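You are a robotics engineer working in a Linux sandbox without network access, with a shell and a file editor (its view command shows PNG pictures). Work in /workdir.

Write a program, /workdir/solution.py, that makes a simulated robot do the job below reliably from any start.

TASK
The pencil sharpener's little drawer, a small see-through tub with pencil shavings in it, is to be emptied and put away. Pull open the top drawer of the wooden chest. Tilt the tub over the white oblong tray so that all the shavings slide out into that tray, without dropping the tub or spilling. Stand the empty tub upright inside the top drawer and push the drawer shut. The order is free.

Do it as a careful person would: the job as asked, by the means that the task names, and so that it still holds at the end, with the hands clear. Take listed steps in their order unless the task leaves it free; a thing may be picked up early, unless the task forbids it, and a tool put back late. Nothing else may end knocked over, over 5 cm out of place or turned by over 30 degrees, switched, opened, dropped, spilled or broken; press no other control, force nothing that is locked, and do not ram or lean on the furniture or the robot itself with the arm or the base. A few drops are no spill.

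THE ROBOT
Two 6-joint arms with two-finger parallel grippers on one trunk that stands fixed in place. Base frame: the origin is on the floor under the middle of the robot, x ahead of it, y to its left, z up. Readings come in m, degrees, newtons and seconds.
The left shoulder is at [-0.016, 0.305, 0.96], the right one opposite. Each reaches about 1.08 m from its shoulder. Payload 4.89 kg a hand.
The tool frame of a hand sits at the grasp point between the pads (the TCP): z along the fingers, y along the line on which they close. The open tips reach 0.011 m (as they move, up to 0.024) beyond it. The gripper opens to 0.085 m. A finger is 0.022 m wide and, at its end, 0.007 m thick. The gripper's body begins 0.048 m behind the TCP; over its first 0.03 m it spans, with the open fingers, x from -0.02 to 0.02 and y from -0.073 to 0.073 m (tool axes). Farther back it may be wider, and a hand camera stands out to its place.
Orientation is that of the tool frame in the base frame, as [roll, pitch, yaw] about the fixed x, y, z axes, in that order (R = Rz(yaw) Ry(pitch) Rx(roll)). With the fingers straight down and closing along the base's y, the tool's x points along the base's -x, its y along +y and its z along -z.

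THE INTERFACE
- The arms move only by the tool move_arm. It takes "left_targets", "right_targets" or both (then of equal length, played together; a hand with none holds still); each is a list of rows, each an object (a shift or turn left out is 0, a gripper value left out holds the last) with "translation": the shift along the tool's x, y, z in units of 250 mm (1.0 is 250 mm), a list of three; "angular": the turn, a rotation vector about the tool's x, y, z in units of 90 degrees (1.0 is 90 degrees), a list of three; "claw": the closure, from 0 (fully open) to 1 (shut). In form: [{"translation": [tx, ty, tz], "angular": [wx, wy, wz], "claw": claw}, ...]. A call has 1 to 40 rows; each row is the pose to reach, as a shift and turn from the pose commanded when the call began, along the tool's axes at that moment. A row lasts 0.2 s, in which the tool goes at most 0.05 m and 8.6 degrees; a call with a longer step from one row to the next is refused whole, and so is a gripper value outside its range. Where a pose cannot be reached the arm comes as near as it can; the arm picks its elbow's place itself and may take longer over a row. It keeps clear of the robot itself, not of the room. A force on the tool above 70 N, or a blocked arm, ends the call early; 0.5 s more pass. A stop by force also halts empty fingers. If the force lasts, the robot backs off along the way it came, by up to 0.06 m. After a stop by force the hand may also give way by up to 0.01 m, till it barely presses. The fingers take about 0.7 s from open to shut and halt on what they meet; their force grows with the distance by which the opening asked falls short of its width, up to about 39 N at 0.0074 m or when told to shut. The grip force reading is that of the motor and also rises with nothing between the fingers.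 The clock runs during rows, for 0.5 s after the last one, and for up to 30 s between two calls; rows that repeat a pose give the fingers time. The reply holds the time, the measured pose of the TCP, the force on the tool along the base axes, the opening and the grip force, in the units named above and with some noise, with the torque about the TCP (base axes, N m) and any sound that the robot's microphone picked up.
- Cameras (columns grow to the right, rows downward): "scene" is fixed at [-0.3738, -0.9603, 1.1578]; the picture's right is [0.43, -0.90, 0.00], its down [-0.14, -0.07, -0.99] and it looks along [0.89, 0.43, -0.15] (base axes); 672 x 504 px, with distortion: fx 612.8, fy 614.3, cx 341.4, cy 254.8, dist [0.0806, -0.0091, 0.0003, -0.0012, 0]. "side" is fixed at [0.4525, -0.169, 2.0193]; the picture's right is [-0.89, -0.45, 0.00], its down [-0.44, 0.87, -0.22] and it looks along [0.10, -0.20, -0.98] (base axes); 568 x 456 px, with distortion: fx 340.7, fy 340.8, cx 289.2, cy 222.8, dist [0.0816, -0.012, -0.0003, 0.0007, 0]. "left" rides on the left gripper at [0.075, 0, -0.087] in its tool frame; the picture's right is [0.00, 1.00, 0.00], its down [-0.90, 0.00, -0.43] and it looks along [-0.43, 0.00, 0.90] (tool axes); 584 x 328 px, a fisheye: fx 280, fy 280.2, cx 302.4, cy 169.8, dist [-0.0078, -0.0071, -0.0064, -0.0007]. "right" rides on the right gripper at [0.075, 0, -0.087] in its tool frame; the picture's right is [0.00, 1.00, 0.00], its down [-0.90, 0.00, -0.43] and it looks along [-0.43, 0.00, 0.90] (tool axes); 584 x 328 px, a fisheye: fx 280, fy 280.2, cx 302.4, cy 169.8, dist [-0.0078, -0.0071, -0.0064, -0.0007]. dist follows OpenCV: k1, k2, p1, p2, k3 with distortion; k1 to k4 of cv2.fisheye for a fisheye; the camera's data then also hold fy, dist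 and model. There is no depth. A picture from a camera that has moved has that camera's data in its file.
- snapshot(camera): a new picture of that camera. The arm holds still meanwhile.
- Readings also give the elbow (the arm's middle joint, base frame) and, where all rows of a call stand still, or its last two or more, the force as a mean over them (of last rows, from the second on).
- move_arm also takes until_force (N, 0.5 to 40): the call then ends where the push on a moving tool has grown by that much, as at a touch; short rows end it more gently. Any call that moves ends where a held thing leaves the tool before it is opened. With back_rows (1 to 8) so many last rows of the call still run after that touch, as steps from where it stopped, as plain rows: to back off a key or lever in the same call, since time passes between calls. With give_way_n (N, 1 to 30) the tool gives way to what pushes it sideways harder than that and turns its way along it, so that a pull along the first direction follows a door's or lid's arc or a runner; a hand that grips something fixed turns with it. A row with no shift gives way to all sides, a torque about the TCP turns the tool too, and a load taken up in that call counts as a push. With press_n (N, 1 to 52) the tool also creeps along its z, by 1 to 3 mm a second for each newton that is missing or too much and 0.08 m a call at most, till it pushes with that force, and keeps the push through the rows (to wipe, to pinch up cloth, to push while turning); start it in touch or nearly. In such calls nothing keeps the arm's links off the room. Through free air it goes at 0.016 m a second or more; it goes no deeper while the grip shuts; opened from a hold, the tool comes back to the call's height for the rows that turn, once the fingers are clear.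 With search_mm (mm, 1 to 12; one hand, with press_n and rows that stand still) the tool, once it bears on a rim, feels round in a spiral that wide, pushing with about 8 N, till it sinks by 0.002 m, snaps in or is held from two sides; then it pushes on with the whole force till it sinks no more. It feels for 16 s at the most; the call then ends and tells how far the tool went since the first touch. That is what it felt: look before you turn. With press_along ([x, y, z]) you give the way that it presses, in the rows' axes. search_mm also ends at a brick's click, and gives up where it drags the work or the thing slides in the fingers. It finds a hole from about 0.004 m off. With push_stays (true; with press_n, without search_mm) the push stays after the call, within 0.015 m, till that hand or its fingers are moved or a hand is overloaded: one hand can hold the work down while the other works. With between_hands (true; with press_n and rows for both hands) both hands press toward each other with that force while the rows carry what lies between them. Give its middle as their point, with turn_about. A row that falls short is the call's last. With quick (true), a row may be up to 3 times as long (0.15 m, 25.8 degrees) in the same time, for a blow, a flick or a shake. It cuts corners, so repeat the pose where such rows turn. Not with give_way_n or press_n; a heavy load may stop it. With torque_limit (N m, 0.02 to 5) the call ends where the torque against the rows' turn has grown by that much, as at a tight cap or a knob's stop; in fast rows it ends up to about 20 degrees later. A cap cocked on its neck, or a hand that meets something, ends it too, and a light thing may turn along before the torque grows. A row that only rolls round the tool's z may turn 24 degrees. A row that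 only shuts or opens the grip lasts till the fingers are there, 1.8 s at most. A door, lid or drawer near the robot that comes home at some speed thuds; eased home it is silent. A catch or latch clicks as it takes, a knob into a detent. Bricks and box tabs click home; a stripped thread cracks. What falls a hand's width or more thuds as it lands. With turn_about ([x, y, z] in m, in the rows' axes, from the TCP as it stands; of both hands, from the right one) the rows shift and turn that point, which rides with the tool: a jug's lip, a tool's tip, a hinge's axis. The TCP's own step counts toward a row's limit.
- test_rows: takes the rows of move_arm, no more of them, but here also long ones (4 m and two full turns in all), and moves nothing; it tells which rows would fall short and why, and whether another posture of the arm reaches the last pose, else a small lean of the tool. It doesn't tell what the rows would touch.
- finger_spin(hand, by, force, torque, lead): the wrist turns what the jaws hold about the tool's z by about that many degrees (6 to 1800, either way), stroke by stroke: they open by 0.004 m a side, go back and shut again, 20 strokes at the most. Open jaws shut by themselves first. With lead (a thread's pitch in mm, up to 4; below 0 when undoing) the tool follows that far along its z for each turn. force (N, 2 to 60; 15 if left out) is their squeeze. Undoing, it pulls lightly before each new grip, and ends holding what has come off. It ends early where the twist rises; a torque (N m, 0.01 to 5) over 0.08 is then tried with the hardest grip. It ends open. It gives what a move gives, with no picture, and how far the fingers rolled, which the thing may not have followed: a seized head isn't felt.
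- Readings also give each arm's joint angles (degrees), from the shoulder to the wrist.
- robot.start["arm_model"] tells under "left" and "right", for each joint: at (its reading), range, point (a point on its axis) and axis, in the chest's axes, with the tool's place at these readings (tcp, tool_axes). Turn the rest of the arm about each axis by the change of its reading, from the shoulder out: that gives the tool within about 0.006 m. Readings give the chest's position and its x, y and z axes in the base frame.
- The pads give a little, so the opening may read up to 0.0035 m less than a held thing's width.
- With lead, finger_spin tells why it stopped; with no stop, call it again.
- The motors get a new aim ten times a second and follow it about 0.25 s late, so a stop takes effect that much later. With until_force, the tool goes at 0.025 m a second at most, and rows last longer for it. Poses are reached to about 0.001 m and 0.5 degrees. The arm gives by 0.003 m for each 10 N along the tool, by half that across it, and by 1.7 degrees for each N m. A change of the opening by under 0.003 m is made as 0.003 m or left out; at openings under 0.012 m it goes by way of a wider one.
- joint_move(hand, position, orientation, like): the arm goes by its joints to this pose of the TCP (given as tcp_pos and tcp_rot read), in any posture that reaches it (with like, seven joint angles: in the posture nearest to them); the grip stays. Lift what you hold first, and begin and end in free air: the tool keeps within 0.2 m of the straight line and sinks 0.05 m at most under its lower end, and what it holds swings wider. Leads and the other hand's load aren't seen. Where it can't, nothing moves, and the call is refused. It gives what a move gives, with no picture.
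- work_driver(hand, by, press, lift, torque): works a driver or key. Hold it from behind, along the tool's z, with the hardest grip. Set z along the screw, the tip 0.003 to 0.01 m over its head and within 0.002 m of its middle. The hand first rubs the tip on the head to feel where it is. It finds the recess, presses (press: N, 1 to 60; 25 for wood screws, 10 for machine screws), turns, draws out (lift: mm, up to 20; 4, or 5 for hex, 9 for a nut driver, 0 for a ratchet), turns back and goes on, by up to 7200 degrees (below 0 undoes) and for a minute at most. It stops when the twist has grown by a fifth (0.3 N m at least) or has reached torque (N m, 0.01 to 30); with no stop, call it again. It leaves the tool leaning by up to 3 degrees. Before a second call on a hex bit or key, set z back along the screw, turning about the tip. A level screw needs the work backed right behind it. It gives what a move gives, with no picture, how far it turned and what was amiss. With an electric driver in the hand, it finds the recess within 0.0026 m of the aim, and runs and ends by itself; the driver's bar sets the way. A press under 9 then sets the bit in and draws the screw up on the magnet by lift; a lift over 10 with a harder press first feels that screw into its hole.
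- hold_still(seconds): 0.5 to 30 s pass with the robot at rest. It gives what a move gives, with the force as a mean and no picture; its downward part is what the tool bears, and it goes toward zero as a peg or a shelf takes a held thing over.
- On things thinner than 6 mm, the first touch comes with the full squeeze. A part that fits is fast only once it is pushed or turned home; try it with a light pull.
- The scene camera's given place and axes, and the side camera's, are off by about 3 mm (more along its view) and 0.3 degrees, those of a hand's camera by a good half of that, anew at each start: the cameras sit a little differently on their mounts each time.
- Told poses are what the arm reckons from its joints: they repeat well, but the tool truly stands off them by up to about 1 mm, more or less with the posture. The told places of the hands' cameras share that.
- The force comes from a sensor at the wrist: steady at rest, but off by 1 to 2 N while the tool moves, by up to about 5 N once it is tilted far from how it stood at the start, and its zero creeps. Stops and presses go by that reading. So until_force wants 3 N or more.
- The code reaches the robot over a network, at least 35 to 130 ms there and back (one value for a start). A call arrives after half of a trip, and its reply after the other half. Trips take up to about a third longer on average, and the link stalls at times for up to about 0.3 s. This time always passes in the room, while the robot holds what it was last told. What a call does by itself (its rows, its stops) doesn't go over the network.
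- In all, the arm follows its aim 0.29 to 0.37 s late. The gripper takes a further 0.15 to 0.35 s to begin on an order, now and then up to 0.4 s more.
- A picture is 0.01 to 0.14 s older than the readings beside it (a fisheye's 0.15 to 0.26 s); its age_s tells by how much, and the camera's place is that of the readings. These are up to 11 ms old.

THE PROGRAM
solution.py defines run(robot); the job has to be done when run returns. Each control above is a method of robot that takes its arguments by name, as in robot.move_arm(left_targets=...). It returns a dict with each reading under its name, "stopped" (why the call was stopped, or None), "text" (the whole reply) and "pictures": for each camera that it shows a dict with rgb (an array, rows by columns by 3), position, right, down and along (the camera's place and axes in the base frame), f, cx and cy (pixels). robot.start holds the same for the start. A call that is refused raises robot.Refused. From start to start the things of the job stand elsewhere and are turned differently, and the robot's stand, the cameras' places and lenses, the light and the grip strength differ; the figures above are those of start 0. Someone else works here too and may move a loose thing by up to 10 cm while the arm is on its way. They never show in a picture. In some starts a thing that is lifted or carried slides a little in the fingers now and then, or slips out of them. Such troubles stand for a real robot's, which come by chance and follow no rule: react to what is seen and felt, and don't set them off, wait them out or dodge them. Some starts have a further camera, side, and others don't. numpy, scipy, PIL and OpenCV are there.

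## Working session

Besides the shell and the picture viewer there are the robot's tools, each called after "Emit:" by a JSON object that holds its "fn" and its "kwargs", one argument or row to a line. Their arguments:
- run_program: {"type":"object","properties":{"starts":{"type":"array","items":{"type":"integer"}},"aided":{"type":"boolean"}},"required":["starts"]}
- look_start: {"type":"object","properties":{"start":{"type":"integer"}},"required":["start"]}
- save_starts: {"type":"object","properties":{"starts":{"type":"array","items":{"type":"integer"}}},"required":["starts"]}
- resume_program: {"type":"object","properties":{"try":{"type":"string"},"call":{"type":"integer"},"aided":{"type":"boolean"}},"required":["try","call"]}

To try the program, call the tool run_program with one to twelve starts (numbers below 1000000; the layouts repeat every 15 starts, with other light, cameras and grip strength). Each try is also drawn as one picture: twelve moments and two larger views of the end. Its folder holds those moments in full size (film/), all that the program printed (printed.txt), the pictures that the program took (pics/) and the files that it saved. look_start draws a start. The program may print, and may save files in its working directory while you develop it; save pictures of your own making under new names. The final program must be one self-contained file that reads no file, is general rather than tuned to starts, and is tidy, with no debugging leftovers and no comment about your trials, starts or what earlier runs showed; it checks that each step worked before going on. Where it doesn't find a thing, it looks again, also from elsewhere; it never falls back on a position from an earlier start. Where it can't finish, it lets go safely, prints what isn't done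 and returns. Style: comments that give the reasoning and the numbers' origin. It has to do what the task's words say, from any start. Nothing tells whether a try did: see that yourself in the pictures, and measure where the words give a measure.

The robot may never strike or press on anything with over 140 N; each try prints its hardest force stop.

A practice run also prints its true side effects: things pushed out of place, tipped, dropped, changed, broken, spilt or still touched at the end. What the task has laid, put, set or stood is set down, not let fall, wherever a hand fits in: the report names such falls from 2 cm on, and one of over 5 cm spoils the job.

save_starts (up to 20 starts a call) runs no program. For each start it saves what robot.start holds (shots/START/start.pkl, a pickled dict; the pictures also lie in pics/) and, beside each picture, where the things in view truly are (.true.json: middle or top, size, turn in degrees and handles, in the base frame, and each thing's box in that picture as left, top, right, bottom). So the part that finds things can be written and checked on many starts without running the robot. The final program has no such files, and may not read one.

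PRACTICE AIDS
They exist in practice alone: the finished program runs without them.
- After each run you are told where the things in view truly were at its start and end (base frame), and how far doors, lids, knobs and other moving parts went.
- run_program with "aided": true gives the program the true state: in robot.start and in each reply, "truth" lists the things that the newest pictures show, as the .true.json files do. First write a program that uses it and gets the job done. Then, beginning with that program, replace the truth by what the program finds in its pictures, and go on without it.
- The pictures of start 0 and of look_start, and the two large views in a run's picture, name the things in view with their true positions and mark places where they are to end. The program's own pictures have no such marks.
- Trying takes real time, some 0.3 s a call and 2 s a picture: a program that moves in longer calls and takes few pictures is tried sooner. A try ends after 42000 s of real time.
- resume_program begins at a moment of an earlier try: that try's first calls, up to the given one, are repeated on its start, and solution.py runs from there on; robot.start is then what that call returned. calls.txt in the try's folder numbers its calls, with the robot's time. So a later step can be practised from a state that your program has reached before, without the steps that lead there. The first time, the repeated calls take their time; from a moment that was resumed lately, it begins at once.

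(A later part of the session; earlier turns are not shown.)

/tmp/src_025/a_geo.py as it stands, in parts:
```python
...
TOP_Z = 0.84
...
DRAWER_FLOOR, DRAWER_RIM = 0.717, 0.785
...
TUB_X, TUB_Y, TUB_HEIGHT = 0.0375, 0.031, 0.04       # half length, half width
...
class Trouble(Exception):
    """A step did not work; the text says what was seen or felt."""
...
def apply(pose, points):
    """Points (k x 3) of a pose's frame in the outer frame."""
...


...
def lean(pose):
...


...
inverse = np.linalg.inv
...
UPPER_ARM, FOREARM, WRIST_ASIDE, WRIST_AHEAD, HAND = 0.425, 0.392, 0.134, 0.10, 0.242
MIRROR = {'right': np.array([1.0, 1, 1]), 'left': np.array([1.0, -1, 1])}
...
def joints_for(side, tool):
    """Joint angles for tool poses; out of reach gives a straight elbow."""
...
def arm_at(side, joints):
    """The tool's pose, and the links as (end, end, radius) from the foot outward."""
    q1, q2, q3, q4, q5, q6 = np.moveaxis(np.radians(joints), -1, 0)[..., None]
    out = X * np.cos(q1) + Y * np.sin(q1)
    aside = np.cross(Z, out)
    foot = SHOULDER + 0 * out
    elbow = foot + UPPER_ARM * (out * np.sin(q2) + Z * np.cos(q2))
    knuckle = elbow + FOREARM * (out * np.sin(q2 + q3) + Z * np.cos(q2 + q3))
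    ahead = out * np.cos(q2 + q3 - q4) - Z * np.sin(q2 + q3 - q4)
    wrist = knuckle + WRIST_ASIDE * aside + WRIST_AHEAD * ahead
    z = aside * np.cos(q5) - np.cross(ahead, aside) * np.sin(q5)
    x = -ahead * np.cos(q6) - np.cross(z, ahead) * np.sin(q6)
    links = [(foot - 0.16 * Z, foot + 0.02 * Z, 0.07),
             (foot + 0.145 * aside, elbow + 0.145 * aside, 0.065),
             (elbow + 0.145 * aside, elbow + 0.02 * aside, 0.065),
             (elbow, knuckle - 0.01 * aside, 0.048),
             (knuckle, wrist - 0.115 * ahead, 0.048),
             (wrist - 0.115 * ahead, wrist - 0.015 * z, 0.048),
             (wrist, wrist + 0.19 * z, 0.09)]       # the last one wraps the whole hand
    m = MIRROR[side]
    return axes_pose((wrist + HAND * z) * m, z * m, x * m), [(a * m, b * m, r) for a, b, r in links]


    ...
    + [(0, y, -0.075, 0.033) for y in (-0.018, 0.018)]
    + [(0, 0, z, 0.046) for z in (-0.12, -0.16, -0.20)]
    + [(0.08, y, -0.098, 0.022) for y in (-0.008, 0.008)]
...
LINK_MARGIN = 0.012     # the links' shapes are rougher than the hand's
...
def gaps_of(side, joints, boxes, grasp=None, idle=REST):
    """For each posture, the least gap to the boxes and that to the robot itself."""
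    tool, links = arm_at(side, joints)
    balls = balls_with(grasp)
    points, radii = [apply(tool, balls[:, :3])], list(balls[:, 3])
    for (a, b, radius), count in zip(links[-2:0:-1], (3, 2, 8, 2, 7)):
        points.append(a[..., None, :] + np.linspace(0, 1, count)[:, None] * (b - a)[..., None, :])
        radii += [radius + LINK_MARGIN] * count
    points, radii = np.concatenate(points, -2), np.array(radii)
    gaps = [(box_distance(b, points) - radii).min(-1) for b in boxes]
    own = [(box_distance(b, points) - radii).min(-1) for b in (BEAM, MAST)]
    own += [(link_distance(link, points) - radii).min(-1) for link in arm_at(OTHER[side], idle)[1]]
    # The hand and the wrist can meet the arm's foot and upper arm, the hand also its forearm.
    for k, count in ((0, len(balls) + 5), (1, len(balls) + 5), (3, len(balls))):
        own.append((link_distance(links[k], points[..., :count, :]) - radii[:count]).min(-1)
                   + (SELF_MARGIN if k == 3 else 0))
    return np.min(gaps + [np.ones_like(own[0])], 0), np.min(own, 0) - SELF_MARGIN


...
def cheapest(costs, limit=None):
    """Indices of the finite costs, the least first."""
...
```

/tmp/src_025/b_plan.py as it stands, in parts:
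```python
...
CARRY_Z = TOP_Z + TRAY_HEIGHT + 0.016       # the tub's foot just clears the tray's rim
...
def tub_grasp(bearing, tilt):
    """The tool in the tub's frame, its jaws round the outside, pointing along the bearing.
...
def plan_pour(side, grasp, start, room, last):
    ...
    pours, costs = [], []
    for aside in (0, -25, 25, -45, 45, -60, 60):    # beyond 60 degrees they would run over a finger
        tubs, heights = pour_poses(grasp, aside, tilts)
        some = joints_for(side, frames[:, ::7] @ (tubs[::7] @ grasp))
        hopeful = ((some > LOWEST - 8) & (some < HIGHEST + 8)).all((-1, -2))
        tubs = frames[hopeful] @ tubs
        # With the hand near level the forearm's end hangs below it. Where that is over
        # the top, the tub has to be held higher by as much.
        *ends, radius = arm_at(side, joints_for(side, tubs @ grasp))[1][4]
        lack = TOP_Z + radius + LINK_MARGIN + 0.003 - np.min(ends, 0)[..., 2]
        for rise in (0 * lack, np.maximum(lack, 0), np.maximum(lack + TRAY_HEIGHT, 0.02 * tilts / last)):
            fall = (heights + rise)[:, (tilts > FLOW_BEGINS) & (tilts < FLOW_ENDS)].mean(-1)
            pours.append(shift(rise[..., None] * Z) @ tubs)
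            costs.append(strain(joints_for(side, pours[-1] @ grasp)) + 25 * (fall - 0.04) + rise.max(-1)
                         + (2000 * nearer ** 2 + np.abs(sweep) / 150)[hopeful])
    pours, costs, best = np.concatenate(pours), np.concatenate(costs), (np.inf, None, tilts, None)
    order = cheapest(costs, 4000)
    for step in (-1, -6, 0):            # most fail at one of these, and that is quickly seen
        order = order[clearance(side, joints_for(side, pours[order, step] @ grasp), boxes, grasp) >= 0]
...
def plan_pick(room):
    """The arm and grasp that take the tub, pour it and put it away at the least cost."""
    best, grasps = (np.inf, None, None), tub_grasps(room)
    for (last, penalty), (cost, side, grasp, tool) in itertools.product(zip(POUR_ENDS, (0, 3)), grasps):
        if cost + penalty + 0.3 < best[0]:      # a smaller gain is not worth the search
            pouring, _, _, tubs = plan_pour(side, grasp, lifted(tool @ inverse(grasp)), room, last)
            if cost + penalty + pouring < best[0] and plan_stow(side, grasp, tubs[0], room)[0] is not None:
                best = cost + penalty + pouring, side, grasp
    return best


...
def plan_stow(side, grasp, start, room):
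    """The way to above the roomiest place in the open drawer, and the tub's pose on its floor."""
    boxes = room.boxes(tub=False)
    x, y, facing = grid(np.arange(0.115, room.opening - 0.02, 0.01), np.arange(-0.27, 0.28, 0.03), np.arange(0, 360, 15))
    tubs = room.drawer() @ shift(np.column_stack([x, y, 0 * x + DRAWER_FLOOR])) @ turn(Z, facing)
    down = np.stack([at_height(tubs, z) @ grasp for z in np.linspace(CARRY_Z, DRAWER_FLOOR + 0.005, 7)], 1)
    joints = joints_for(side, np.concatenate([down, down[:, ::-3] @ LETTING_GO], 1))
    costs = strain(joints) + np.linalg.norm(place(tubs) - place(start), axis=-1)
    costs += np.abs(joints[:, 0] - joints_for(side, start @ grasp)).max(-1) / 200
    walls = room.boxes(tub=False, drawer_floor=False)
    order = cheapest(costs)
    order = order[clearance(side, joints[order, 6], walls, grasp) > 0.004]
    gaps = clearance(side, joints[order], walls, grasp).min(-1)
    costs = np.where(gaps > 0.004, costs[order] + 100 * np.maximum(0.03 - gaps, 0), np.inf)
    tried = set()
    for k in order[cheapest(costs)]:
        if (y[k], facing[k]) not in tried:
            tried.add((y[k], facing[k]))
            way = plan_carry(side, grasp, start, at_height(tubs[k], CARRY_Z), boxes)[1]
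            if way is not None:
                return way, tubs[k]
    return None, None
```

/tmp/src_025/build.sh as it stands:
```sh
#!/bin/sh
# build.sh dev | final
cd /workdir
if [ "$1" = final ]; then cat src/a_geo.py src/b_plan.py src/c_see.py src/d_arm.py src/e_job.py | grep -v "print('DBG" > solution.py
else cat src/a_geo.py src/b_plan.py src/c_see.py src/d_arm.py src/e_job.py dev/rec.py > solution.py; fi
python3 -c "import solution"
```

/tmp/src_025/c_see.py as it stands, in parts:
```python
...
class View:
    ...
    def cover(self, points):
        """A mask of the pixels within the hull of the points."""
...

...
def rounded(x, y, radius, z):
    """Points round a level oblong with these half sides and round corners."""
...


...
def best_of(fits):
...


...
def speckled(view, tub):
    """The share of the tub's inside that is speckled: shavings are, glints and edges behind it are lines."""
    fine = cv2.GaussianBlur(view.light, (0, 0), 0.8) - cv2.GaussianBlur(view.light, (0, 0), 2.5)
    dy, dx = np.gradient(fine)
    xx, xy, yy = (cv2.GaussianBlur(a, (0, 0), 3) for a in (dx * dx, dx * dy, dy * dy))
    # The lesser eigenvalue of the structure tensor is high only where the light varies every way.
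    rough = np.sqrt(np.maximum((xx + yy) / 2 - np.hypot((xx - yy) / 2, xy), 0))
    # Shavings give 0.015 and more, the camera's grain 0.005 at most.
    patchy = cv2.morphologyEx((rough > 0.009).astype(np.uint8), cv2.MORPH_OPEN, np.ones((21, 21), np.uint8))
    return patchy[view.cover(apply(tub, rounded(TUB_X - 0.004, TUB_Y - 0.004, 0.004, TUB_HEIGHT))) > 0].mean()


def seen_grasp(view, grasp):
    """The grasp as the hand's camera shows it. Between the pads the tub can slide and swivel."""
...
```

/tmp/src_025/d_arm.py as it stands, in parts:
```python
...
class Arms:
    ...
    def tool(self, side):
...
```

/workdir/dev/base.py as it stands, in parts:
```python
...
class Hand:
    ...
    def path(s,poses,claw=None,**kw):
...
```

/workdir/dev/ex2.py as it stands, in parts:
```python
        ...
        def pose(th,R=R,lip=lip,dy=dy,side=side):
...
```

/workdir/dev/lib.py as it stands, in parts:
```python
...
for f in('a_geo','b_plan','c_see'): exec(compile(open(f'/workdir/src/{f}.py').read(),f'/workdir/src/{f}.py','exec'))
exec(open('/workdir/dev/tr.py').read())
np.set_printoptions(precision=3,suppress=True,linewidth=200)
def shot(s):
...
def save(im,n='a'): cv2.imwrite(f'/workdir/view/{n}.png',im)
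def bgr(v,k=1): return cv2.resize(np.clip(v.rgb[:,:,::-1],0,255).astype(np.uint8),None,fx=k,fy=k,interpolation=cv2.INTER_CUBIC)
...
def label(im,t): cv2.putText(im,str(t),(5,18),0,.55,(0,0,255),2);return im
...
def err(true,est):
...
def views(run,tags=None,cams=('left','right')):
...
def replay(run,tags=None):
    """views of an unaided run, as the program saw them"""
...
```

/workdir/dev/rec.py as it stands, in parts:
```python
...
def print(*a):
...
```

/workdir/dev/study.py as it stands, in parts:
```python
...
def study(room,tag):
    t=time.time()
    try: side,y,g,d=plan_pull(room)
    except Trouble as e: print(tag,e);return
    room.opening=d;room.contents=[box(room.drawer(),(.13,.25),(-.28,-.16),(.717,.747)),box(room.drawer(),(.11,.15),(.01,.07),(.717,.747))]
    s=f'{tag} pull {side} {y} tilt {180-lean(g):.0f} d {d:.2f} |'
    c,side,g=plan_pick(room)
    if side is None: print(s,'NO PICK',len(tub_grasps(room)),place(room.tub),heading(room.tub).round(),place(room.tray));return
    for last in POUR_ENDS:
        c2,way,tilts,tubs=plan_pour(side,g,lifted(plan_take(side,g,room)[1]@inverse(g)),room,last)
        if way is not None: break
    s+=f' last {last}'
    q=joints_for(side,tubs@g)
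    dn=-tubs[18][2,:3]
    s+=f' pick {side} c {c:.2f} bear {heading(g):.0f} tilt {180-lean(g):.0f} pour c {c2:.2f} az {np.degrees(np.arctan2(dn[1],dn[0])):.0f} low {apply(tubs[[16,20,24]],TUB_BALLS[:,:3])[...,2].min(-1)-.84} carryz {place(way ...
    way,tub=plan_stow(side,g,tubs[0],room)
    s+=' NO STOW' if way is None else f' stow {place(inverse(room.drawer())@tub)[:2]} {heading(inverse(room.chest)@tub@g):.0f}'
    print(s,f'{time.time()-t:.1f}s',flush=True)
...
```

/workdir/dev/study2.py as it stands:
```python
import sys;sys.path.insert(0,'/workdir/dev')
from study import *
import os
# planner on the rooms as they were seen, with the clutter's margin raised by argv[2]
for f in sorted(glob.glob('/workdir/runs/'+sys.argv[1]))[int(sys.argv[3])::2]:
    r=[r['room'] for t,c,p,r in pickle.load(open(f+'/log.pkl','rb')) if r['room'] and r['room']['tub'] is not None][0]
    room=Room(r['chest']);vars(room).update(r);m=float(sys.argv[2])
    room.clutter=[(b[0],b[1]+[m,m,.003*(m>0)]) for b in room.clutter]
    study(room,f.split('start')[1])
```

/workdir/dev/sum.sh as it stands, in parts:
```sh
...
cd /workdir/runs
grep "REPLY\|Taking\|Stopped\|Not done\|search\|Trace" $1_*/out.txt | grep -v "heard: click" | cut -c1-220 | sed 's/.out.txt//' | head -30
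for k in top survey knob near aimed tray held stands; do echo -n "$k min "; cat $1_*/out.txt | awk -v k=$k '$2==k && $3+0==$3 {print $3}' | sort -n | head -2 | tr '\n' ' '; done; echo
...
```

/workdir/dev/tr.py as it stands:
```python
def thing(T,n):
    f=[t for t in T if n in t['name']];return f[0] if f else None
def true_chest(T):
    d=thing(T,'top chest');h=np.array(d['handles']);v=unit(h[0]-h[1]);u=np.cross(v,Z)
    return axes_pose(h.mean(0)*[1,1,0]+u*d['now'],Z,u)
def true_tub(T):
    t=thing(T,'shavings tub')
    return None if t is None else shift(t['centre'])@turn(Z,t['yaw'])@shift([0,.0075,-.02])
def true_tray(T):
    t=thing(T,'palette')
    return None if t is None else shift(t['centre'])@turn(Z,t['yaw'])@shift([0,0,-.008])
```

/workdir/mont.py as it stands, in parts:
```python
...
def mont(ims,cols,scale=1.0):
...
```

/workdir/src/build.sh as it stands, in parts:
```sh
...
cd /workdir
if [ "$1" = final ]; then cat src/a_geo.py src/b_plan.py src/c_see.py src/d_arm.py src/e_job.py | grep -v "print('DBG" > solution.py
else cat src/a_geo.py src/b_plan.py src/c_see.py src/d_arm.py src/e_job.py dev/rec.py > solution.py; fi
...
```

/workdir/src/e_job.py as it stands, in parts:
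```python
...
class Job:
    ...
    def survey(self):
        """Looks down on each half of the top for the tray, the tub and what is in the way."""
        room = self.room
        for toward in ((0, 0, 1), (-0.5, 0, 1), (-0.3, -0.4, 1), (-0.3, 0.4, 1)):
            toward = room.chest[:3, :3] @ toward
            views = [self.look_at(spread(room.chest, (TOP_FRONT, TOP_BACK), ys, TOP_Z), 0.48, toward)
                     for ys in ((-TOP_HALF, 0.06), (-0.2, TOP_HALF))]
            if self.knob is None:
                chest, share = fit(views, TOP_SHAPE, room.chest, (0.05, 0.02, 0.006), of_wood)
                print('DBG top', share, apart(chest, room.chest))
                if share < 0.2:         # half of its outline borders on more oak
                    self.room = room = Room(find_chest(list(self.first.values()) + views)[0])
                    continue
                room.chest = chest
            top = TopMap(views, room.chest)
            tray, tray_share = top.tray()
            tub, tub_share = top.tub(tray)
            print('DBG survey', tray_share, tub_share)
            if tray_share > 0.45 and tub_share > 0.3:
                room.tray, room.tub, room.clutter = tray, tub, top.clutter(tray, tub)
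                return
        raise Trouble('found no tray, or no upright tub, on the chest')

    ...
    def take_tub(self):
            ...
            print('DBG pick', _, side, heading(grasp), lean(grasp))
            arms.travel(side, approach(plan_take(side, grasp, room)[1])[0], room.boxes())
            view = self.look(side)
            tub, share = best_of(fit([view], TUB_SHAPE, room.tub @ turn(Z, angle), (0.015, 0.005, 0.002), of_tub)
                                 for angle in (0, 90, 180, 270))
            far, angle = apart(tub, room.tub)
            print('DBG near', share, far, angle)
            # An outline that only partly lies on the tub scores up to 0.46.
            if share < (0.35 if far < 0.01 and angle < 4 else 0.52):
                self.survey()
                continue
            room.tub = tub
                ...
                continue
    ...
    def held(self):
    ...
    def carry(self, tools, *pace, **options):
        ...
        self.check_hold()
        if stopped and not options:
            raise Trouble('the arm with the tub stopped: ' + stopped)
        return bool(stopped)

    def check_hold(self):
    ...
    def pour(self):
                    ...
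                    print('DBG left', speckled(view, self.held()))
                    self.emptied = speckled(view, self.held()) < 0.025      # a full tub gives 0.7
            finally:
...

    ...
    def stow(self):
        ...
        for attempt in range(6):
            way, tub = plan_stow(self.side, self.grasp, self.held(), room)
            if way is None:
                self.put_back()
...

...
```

```bash
cd /workdir && python3 - <<'E'
p='src/a_geo.py';s=open(p).read()
s=s.replace('''    knuckle = elbow + FOREARM * (out * np.sin(q2 + q3) + Z * np.cos(q2 + q3))
    ahead = out * np.cos(q2 + q3 - q4) - Z * np.sin(q2 + q3 - q4)
    wrist = knuckle + WRIST_ASIDE * aside + WRIST_AHEAD * ahead
''','''    along = out * np.sin(q2 + q3) + Z * np.cos(q2 + q3)
    knuckle = elbow + FOREARM * along
    bend = knuckle + WRIST_ASIDE * aside
    ahead = out * np.cos(q2 + q3 - q4) - Z * np.sin(q2 + q3 - q4)
    wrist = bend + WRIST_AHEAD * ahead
''')
s=s.replace('''    links = [(foot - 0.16''','''    # The forearm and the wrist's three housings each end a little beyond their joint.
    links = [(foot - 0.16''')
s=s.replace('''             (elbow, knuckle - 0.01 * aside, 0.048),
             (knuckle, wrist - 0.115 * ahead, 0.048),
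             (wrist - 0.115 * ahead, wrist - 0.015 * z, 0.048),
''','''             (elbow, knuckle + 0.03 * along, 0.048),
             (knuckle - 0.02 * aside, bend, 0.048),
             (bend - 0.02 * ahead, wrist - 0.02 * z, 0.048),
''')
s=s.replace("(3, 2, 8, 2, 7)","(3, 4, 8, 2, 7)")
s=s.replace("((0, len(balls) + 5), (1, len(balls) + 5), (3, len(balls)))","((0, len(balls) + 7), (1, len(balls) + 7), (3, len(balls)))")
s=s.replace("[(0, 0, z, 0.046) for z in (-0.12, -0.16, -0.20)]","[(0, 0, -0.12, 0.046), (0, 0, -0.16, 0.05), (0, 0, -0.20, 0.052)]")
open(p,'w').write(s)
p='src/b_plan.py';s=open(p).read()
s=s.replace('''        *ends, radius = arm_at(side, joints_for(side, tubs @ grasp))[1][4]
        lack = TOP_Z + radius + LINK_MARGIN + 0.003 - np.min(ends, 0)[..., 2]
''','''        links = arm_at(side, joints_for(side, tubs @ grasp))[1][3:6]
        lack = TOP_Z + LINK_MARGIN + 0.002 - np.min([np.minimum(a, b)[..., 2] - r for a, b, r in links], 0)
''')
s=s.replace('''            if cost + penalty + pouring < best[0] and plan_stow(side, grasp, tubs[0], room)[0] is not None:
                best = cost + penalty + pouring, side, grasp
''','''            cost += penalty + pouring
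            if cost < best[0]:
                best = min(best, (cost + plan_stow(side, grasp, tubs[0], room)[0], side, grasp), key=lambda b: b[0])
''')
s=s.replace('''    """The way to above the roomiest place in the open drawer, and the tub's pose on its floor."""''','''    """The roomiest place in the open drawer: a cost if it is tight, the way to above it and the tub's pose."""''')
s=s.replace("np.linspace(CARRY_Z, DRAWER_FLOOR + 0.005, 7)","np.linspace(CARRY_Z, DRAWER_FLOOR - 0.003, 7)")
s=s.replace('''    for k in order[cheapest(costs)]:
        if (y[k], facing[k])''','''    for k, gap in zip(order[cheapest(costs)], gaps[cheapest(costs)]):
        if (y[k], facing[k])''')
s=s.replace('''                return way, tubs[k]
    return None, None''','''                return 100 * max(0.015 - gap, 0), way, tubs[k]
    return np.inf, None, None''')
open(p,'w').write(s)
p='src/e_job.py';s=open(p).read()
s=s.replace("way, tub = plan_stow(self.side, self.grasp, self.held(), room)\n","_, way, tub = plan_stow(self.side, self.grasp, self.held(), room)\n            print('DBG stow', _, len(room.contents))\n")
open(p,'w').write(s)
p='dev/study.py';s=open(p).read()
s=s.replace("way,tub=plan_stow","c3,way,tub=plan_stow").replace("f' stow {place","f' stow {c3:.1f} {place")
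s=s.replace("room.opening=d;room.contents=[","room.opening=d;room.contents=room.contents or [")
open(p,'w').write(s)
p='dev/study2.py';s=open(p).read()
s=s.replace("if r['room'] and r['room']['tub'] is not None][0]","if t=='take_tub'][0]")
open(p,'w').write(s)
E
sed -i 's/(3, 2, 8, 2, 7)/(3, 4, 8, 2, 7)/; s/len(balls) + 5/len(balls) + 7/g' dev/parts.py
export OMP_NUM_THREADS=1 OPENBLAS_NUM_THREADS=1;(python3 dev/study2.py '02[56]*' 0 0 >/tmp/o0 &  python3 dev/study2.py '02[56]*' 0 1 > /tmp/o1; wait); cat /tmp/o0 /tmp/o1 | awk '{print $1%15, $0}' | sort -n | cut -d' ' -f1,2,9,12-
```

```text
0 120 0.24 140 pick right c 0.15 bear -90 tilt 54 pour c 0.15 az -45 low [0.033 0.035 0.082] carryz 0.033 j3 70 stow 0.0 [0.155 0.15 ] -90 7.5s
0 150 0.24 140 pick right c 0.19 bear -90 tilt 54 pour c 0.16 az -45 low [0.033 0.035 0.082] carryz 0.033 j3 71 stow 0.0 [0.165 0.15 ] -75 7.5s
1 136 0.30 140 pick right c 0.72 bear -90 tilt 46 pour c 0.24 az -135 low [0.033 0.035 0.106] carryz 0.033 j3 38 stow 0.3 [0.245 0.12 ] -30 11.8s
1 151 0.30 140 pick right c 0.77 bear -90 tilt 46 pour c 0.24 az -135 low [0.033 0.035 0.106] carryz 0.033 j3 38 stow 0.3 [0.245 0.12 ] -30 11.8s
2 122 0.30 140 pick right c 1.39 bear 0 tilt 54 pour c 0.39 az 45 low [0.033 0.035 0.076] carryz 0.033 j3 37 stow 0.0 [0.145 0.24 ] 105 3.9s
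3 123 0.30 140 pick right c 2.91 bear -90 tilt 46 pour c 0.49 az -45 low [0.033 0.035 0.107] carryz 0.034 j3 56 stow 0.0 [0.155 0.24 ] 105 6.4s
4 124 0.30 140 pick right c 4.31 bear 180 tilt 54 pour c 3.31 az -120 low [0.04  0.063 0.127] carryz 0.033 j3 12 stow 0.0 [0.155 0.24 ] 105 3.4s
5 125 0.30 140 pick left c 0.45 bear 90 tilt 54 pour c 0.31 az 45 low [0.033 0.035 0.078] carryz 0.033 j3 30 stow 0.1 [ 0.215 -0.06 ] -90 4.7s
5 140 0.30 140 pick left c 0.59 bear 90 tilt 54 pour c 0.37 az 45 low [0.033 0.035 0.078] carryz 0.033 j3 27 stow 0.2 [ 0.215 -0.06 ] -90 5.6s
6 126 0.30 140 pick right c 0.82 bear 90 tilt 46 pour c 0.62 az 45 low [0.033 0.035 0.106] carryz 0.033 j3 26 stow 0.0 [ 0.205 -0.06 ] -90 7.3s
6 141 0.30 140 pick right c 0.78 bear 90 tilt 46 pour c 0.58 az 45 low [0.033 0.035 0.106] carryz 0.033 j3 27 stow 0.0 [ 0.215 -0.06 ] -90 7.2s
7 127 0.30 140 pick right c 2.13 bear 0 tilt 54 pour c 0.56 az 45 low [0.033 0.035 0.074] carryz 0.033 j3 39 stow 0.0 [0.145 0.24 ] 105 7.8s
7 142 0.29 140 pick right c 1.88 bear 0 tilt 46 pour c 0.60 az 45 low [0.033 0.035 0.104] carryz 0.033 j3 33 stow 0.0 [0.145 0.21 ] 105 7.9s
8 128 0.30 140 pick right c 0.07 bear -90 tilt 54 pour c 0.07 az -45 low [0.033 0.035 0.077] carryz 0.033 j3 33 stow 0.0 [0.155 0.24 ] 105 4.3s
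8 143 0.30 140 pick right c 0.07 bear -90 tilt 54 pour c 0.07 az -45 low [0.033 0.035 0.077] carryz 0.033 j3 33 stow 0.0 [0.155 0.24 ] 105 4.2s
9 129 0.23 140 pick right c 0.82 bear -90 tilt 38 pour c 0.42 az -115 low [0.033 0.036 0.112] carryz 0.033 j3 29 stow 0.0 [ 0.175 -0.06 ] -45 13.2s
9 144 0.24 140 pick right c 0.78 bear -90 tilt 38 pour c 0.38 az -115 low [0.033 0.036 0.112] carryz 0.033 j3 31 stow 0.0 [ 0.185 -0.06 ] -45 13.8s
10 145 0.30 140 pick right c 2.71 bear 0 tilt 54 pour c 0.52 az 45 low [0.033 0.035 0.077] carryz 0.033 j3 33 stow 0.0 [0.145 0.24 ] 105 5.5s
11 146 0.30 140 pick right c 0.59 bear -90 tilt 54 pour c 0.59 az -45 low [0.033 0.035 0.079] carryz 0.033 j3 30 stow 0.0 [0.165 0.24 ] 105 4.0s
12 132 0.30 140 pick right c 1.12 bear -90 tilt 46 pour c 0.42 az -135 low [0.033 0.035 0.106] carryz 0.033 j3 38 stow 0.5 [ 0.225 -0.06 ] -30 9.8s
12 147 0.29 140 pick right c 1.11 bear -90 tilt 46 pour c 0.42 az -135 low [0.033 0.035 0.106] carryz 0.033 j3 37 stow 0.5 [ 0.225 -0.06 ] -30 9.3s
13 133 0.29 140 pick right c 0.98 bear -90 tilt 54 pour c 0.50 az -45 low [0.033 0.035 0.078] carryz 0.033 j3 25 stow 0.5 [0.145 0.27 ] 105 6.3s
13 148 0.30 140 pick right c 0.40 bear -90 tilt 54 pour c 0.40 az -45 low [0.033 0.035 0.078] carryz 0.033 j3 27 stow 0.0 [0.155 0.24 ] 105 3.8s
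14 149 0.22 140 pick right c 1.04 bear 90 tilt 38 pour c 0.50 az 65 low [0.033 0.036 0.117] carryz 0.033 j3 53 stow 0.0 [0.165 0.18 ] -45 20.3s
```

```bash
cd /workdir && sed -i 's/return 100 \* max(0.015 - gap, 0), way/return 50 * max(0.012 - gap, 0), way/' src/b_plan.py; grep "left 0.0[1-9]\|left 0.00[6-9]" runs/02[4-6]*/out.txt; awk '$2=="survey" && $4<0.45 {print FILENAME,$0}' runs/02[1-6]*/out.txt; cat > /tmp/t6.py <<'E'
import sys;sys.path.insert(0,'/workdir/dev')
from lib import *
import os
ims=[];im2=[]
for f in sorted(glob.glob('/workdir/runs/026*')):
    run=os.path.basename(f);o=[l.split() for l in open(f+'/out.txt')]
    for l in o:
        if l[1]=='left' and float(l[2])>.008:
            ims+=[label(bgr(v),run) for t,c,v,r in replay(run,('pour',))]
        if l[1]=='survey' and float(l[3])<.42:
            im2+=[label(bgr(v),run) for t,c,v,r in replay(run,('survey',)) if abs(r['clock']-float(l[0]))<8]
save(mont(ims+im2,2,1))
E
python3 /tmp/t6.py
```

```text
runs/024_start109/out.txt:125 REPLY left 0.034 ['heard: click']
runs/024_start110/out.txt:123 REPLY left 0.034 ['heard: click']
runs/024_start112/out.txt:131 REPLY left 0.034 ['heard: click']
runs/024_start113/out.txt:81 left 0.0073
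runs/024_start113/out.txt:129 REPLY left 0.034 ['heard: click']
runs/024_start115/out.txt:135 REPLY left 0.034 ['heard: click']
runs/024_start116/out.txt:128 REPLY left 0.034 ['heard: click']
runs/025_start120/out.txt:83 left 0.0066
runs/025_start122/out.txt:135 REPLY left 0.034 ['heard: click']
runs/025_start123/out.txt:139 REPLY left 0.034 ['heard: click']
runs/025_start124/out.txt:135 REPLY left 0.034 ['heard: click']
runs/025_start125/out.txt:125 REPLY left 0.034 ['heard: click']
runs/025_start126/out.txt:139 REPLY left 0.034 ['heard: click']
runs/025_start128/out.txt:131 REPLY left 0.034 ['heard: click']
runs/025_start133/out.txt:130 REPLY left 0.034 ['heard: click']
runs/025_start136/out.txt:148 REPLY left 0.034 ['heard: click']
runs/026_start140/out.txt:134 REPLY left 0.034 ['heard: click']
runs/026_start141/out.txt:150 REPLY left 0.034 ['heard: click']
runs/026_start142/out.txt:142 REPLY left 0.034 ['heard: click']
runs/026_start143/out.txt:143 REPLY left 0.034 ['heard: click']
runs/026_start145/out.txt:147 REPLY left 0.034 ['heard: click']
runs/026_start146/out.txt:146 REPLY left 0.034 ['heard: click']
runs/026_start147/out.txt:100 left 0.0151
runs/026_start147/out.txt:148 REPLY left 0.034 ['heard: click']
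runs/026_start148/out.txt:92 left 0.0091
runs/026_start148/out.txt:142 REPLY left 0.034 ['heard: click']
runs/026_start151/out.txt:154 REPLY left 0.034 ['heard: click']
runs/021_start108/out.txt 12 survey 0.591 0.440 None
runs/024_start110/out.txt 12 survey 0.726 0.426 (1.177 0.465 0.840)
runs/024_start112/out.txt 11 survey 0.735 0.412 (1.068 0.452 0.840)
runs/024_start114/out.txt 11 survey 0.701 0.446 (0.913 -0.281 0.840)
runs/024_start119/out.txt 10 survey 0.729 0.380 (0.512 -0.965 0.840)
runs/025_start125/out.txt 11 survey 0.863 0.387
runs/025_start127/out.txt 11 survey 0.844 0.399
runs/026_start140/out.txt 52 survey 0.754 0.414
runs/026_start142/out.txt 11 survey 0.780 0.406
runs/026_start143/out.txt 53 survey 0.864 0.346
runs/026_start146/out.txt 12 survey 0.784 0.448
runs/026_start146/out.txt 55 survey 0.838 0.427
runs/026_start149/out.txt 10 survey 0.843 0.431
runs/026_start149/out.txt 45 survey 0.869 0.419
runs/026_start150/out.txt 11 survey 0.815 0.448
```

View /workdir/view/a.png

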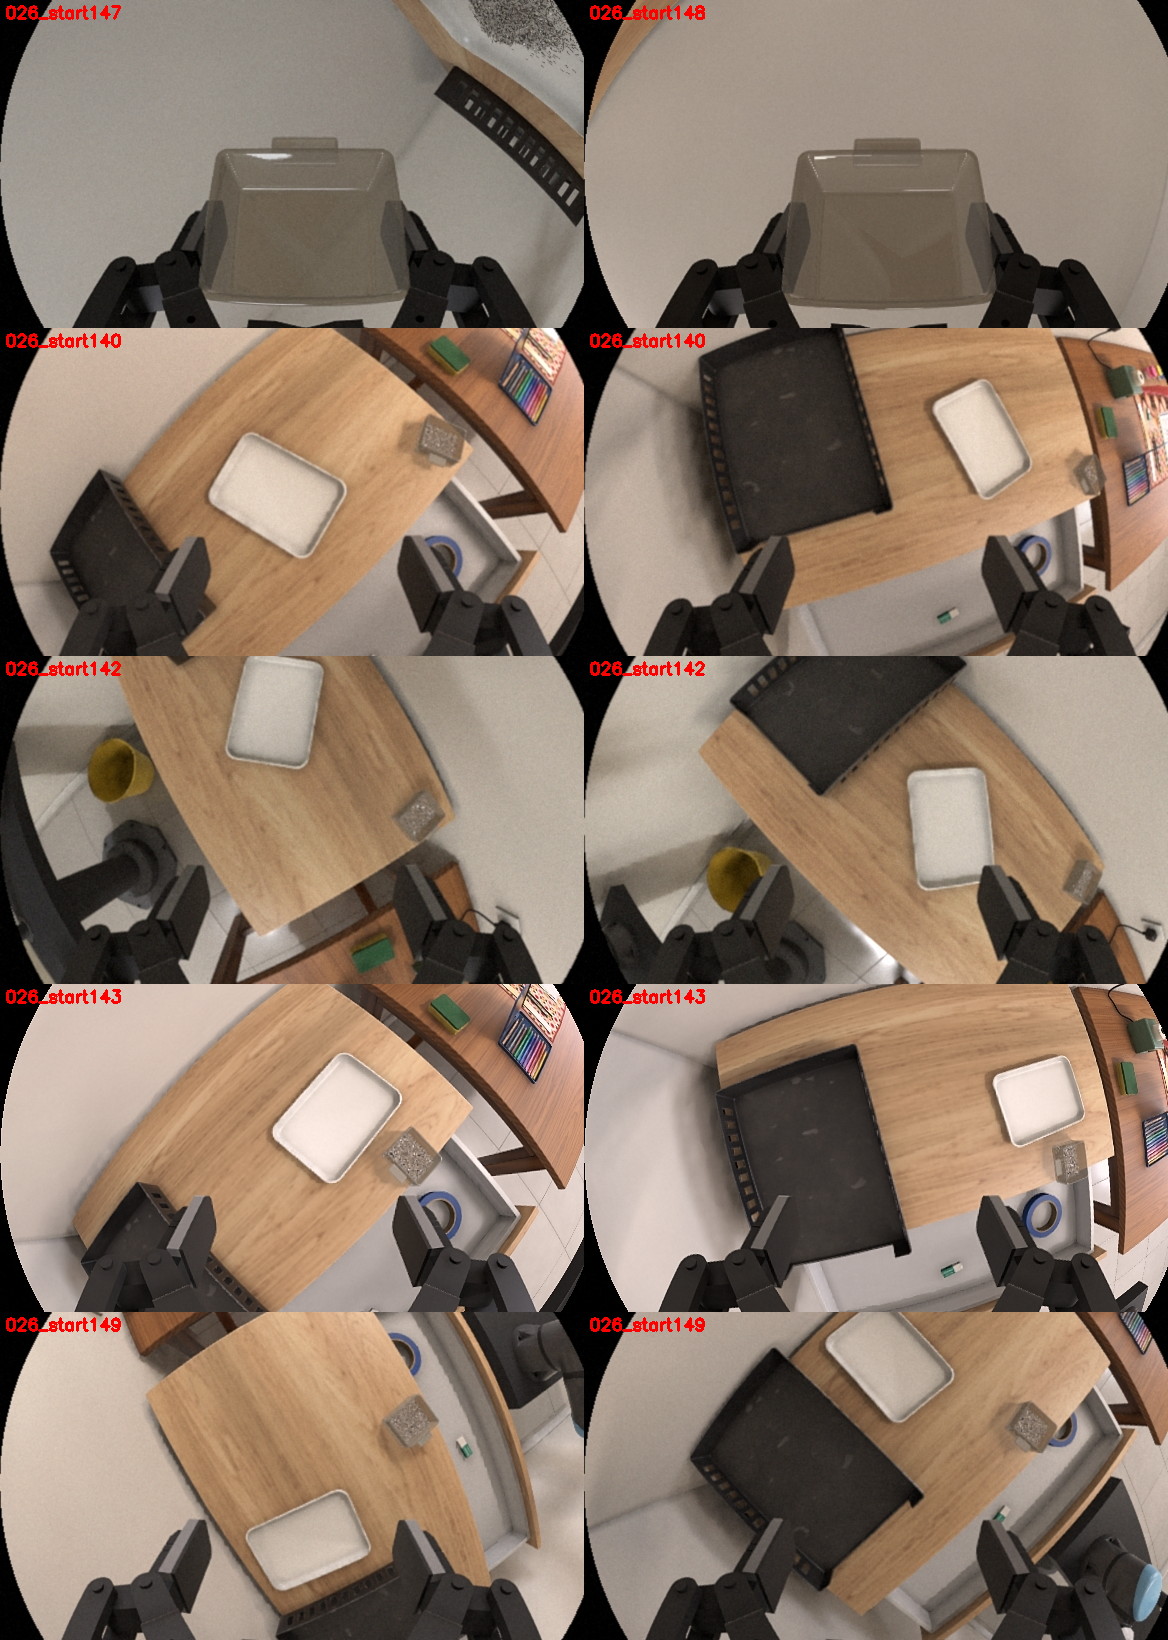

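```bash
cd /workdir && cat > /tmp/t10.py <<'E'
import sys;sys.path.insert(0,'/workdir/dev')
from lib import *
import os
def sp2(view,tub,cap=.25,th=.009):
    inside=view.cover(apply(tub, rounded(TUB_X - 0.004, TUB_Y - 0.004, 0.004, TUB_HEIGHT))) > 0
    light=np.minimum(view.light,np.median(view.light[inside])+cap)
    fine = cv2.GaussianBlur(light, (0, 0), 0.8) - cv2.GaussianBlur(light, (0, 0), 2.5)
    dy, dx = np.gradient(fine)
    xx, xy, yy = (cv2.GaussianBlur(a, (0, 0), 3) for a in (dx * dx, dx * dy, dy * dy))
    rough = np.sqrt(np.maximum((xx + yy) / 2 - np.hypot((xx - yy) / 2, xy), 0))
    patchy = cv2.morphologyEx(((rough > th)).astype(np.uint8), cv2.MORPH_OPEN, np.ones((21, 21), np.uint8))
    return patchy[inside].mean()
R={}
for f in sorted(glob.glob('/workdir/runs/02[1456]*')):
    run=os.path.basename(f);s=int(run.split('start')[1]);T=shot(s%15)['truth'];n=0
    for t,c,v,r in replay(run):
        if t=='take_tub' and not n:
            n=1;e=err(true_tub(T),r['room'].tub)
            if np.abs(e).max()>4: print(run,e)
        if r['grasp'] is None or c not in MIRROR: continue
        tub=v.tool@inverse(r['grasp']);k='empty' if lean(tub)>100 or t=='stow' else 'full'
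        R.setdefault(k,[]).append([speckled(v,tub),sp2(v,tub),sp2(v,tub,.15),sp2(v,tub,.08)])
print(np.sort(R['empty'],0)[-4:]);print(np.sort(R['full'],0)[:3])
E
python3 /tmp/t10.py; ls runs | grep "start12$" | tr '\n' ' '; ls runs/005_start12/pics | tail -30 | tr '\n' ' '
```

```text
026_start140 [0.1 6.7 0.  2.6]
026_start142 [ 3.  -4.3  0.   2.9]
026_start148 [ 0.5  5.3  0.  -0.8]
[[0.007 0.006 0.004 0.003]
 [0.007 0.007 0.005 0.003]
 [0.009 0.009 0.008 0.005]
 [0.015 0.014 0.009 0.007]]
[[0.646 0.638 0.621 0.431]
 [0.656 0.646 0.64  0.497]
 [0.658 0.655 0.644 0.503]]
005_start12 006_start12 007_start12 008_start12 009_start12 010_start12 011_start12 012_start12 013_start12 014_start12 015_start12 016_start12 017_start12 056_scene.json 056_scene.png 058_right.json 058_right.png 061_right.json 061_right.png 064_right.json 064_right.png 065_side.json 065_side.png 067_right.json 067_right.png 070_right.json 070_right.png 071_scene.json 071_scene.png 074_right.json 074_right.png 077_right.json 077_right.png 078_side.json 078_side.png 080_right.json 080_right.png 083_right.json 083_right.png 092_right.json 092_right.png 094_scene.json 094_scene.png 
```

```bash
cd /workdir && sed -n '/^def sp2/,/^    return/p' /tmp/t10.py > /tmp/sp2.py && cat > /tmp/t11.py <<'E'
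import sys;sys.path.insert(0,'/workdir/dev')
from lib import *
exec(open('/tmp/sp2.py').read())
ims=[]
for t,c,v,r in views('005_start12'):
    if c=='right' and .07<r['right_width']<.08:
        g=best_of(seen_grasp(v,tub_grasp(b,54)) for b in(-90,))[0];tub=v.tool@inverse(g)
        ims.append(label(bgr(v)[125:,170:440].copy(),'%.3f %.3f'%(speckled(v,tub),sp2(v,tub,.15))))
save(mont(ims[-8:],4,1))
E
python3 /tmp/t11.py
```

```text
(no output)
```

View /workdir/view/a.png

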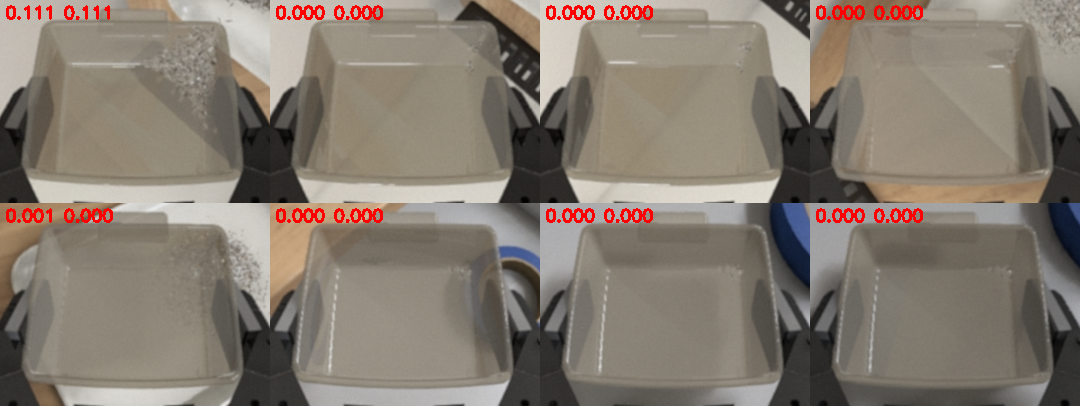

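```bash
cd /workdir && python3 - <<'E'
p='src/c_see.py';s=open(p).read()
s=s.replace('''    """The share of the tub's inside that is speckled: shavings are, glints and edges behind it are lines."""
    fine = cv2.GaussianBlur(view.light, (0, 0), 0.8) - cv2.GaussianBlur(view.light, (0, 0), 2.5)
''','''    """The share of the tub's inside that is speckled: shavings are, while the edges behind it are lines."""
    inside = view.cover(apply(tub, rounded(TUB_X - 0.004, TUB_Y - 0.004, 0.004, TUB_HEIGHT))) > 0
    light = np.minimum(view.light, np.median(view.light[inside]) + 0.15)        # dims the walls' glints
    fine = cv2.GaussianBlur(light, (0, 0), 0.8) - cv2.GaussianBlur(light, (0, 0), 2.5)
''')
s=s.replace("return patchy[view.cover(apply(tub, rounded(TUB_X - 0.004, TUB_Y - 0.004, 0.004, TUB_HEIGHT))) > 0].mean()","return patchy[inside].mean()")
open(p,'w').write(s)
p='src/e_job.py';s=open(p).read()
s=s.replace("< 0.025      # a full tub gives 0.7","< 0.03       # full it gives 0.7, glints 0.01")
s=s.replace('''            if tray_share > 0.45 and tub_share > 0.3:
''','''            if tray_share > 0.5 and tub_share > 0.24:       # at the top's edge they get 0.6 and 0.35
''')
s=s.replace("(0.35 if far < 0.01 and angle < 4 else 0.52)","(0.35 if far < 0.012 and (angle + 5) % 90 < 10 else 0.52)")
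s=s.replace('''        if stopped and not options:
            raise Trouble('the arm with the tub stopped: ' + stopped)
        return bool(stopped)
''','''        if stopped and not options:
            raise Trouble('the arm with the tub stopped: ' + stopped)
        return bool(stopped) and 'blocked' not in stopped
''')
open(p,'w').write(s)
E
sed -i 's/| grep -v "heard: click" |/| grep -v "heard: click\\|\\[.hardest" |/' dev/sum.sh; src/build.sh dev; python3 - <<'E'
import pickle
for t,c,p,r in pickle.load(open('/workdir/runs/026_start144/log.pkl','rb'))[-3:]: print(t,r['stopped'])
E
```

```text
stow None
stow None
release_knob None
```

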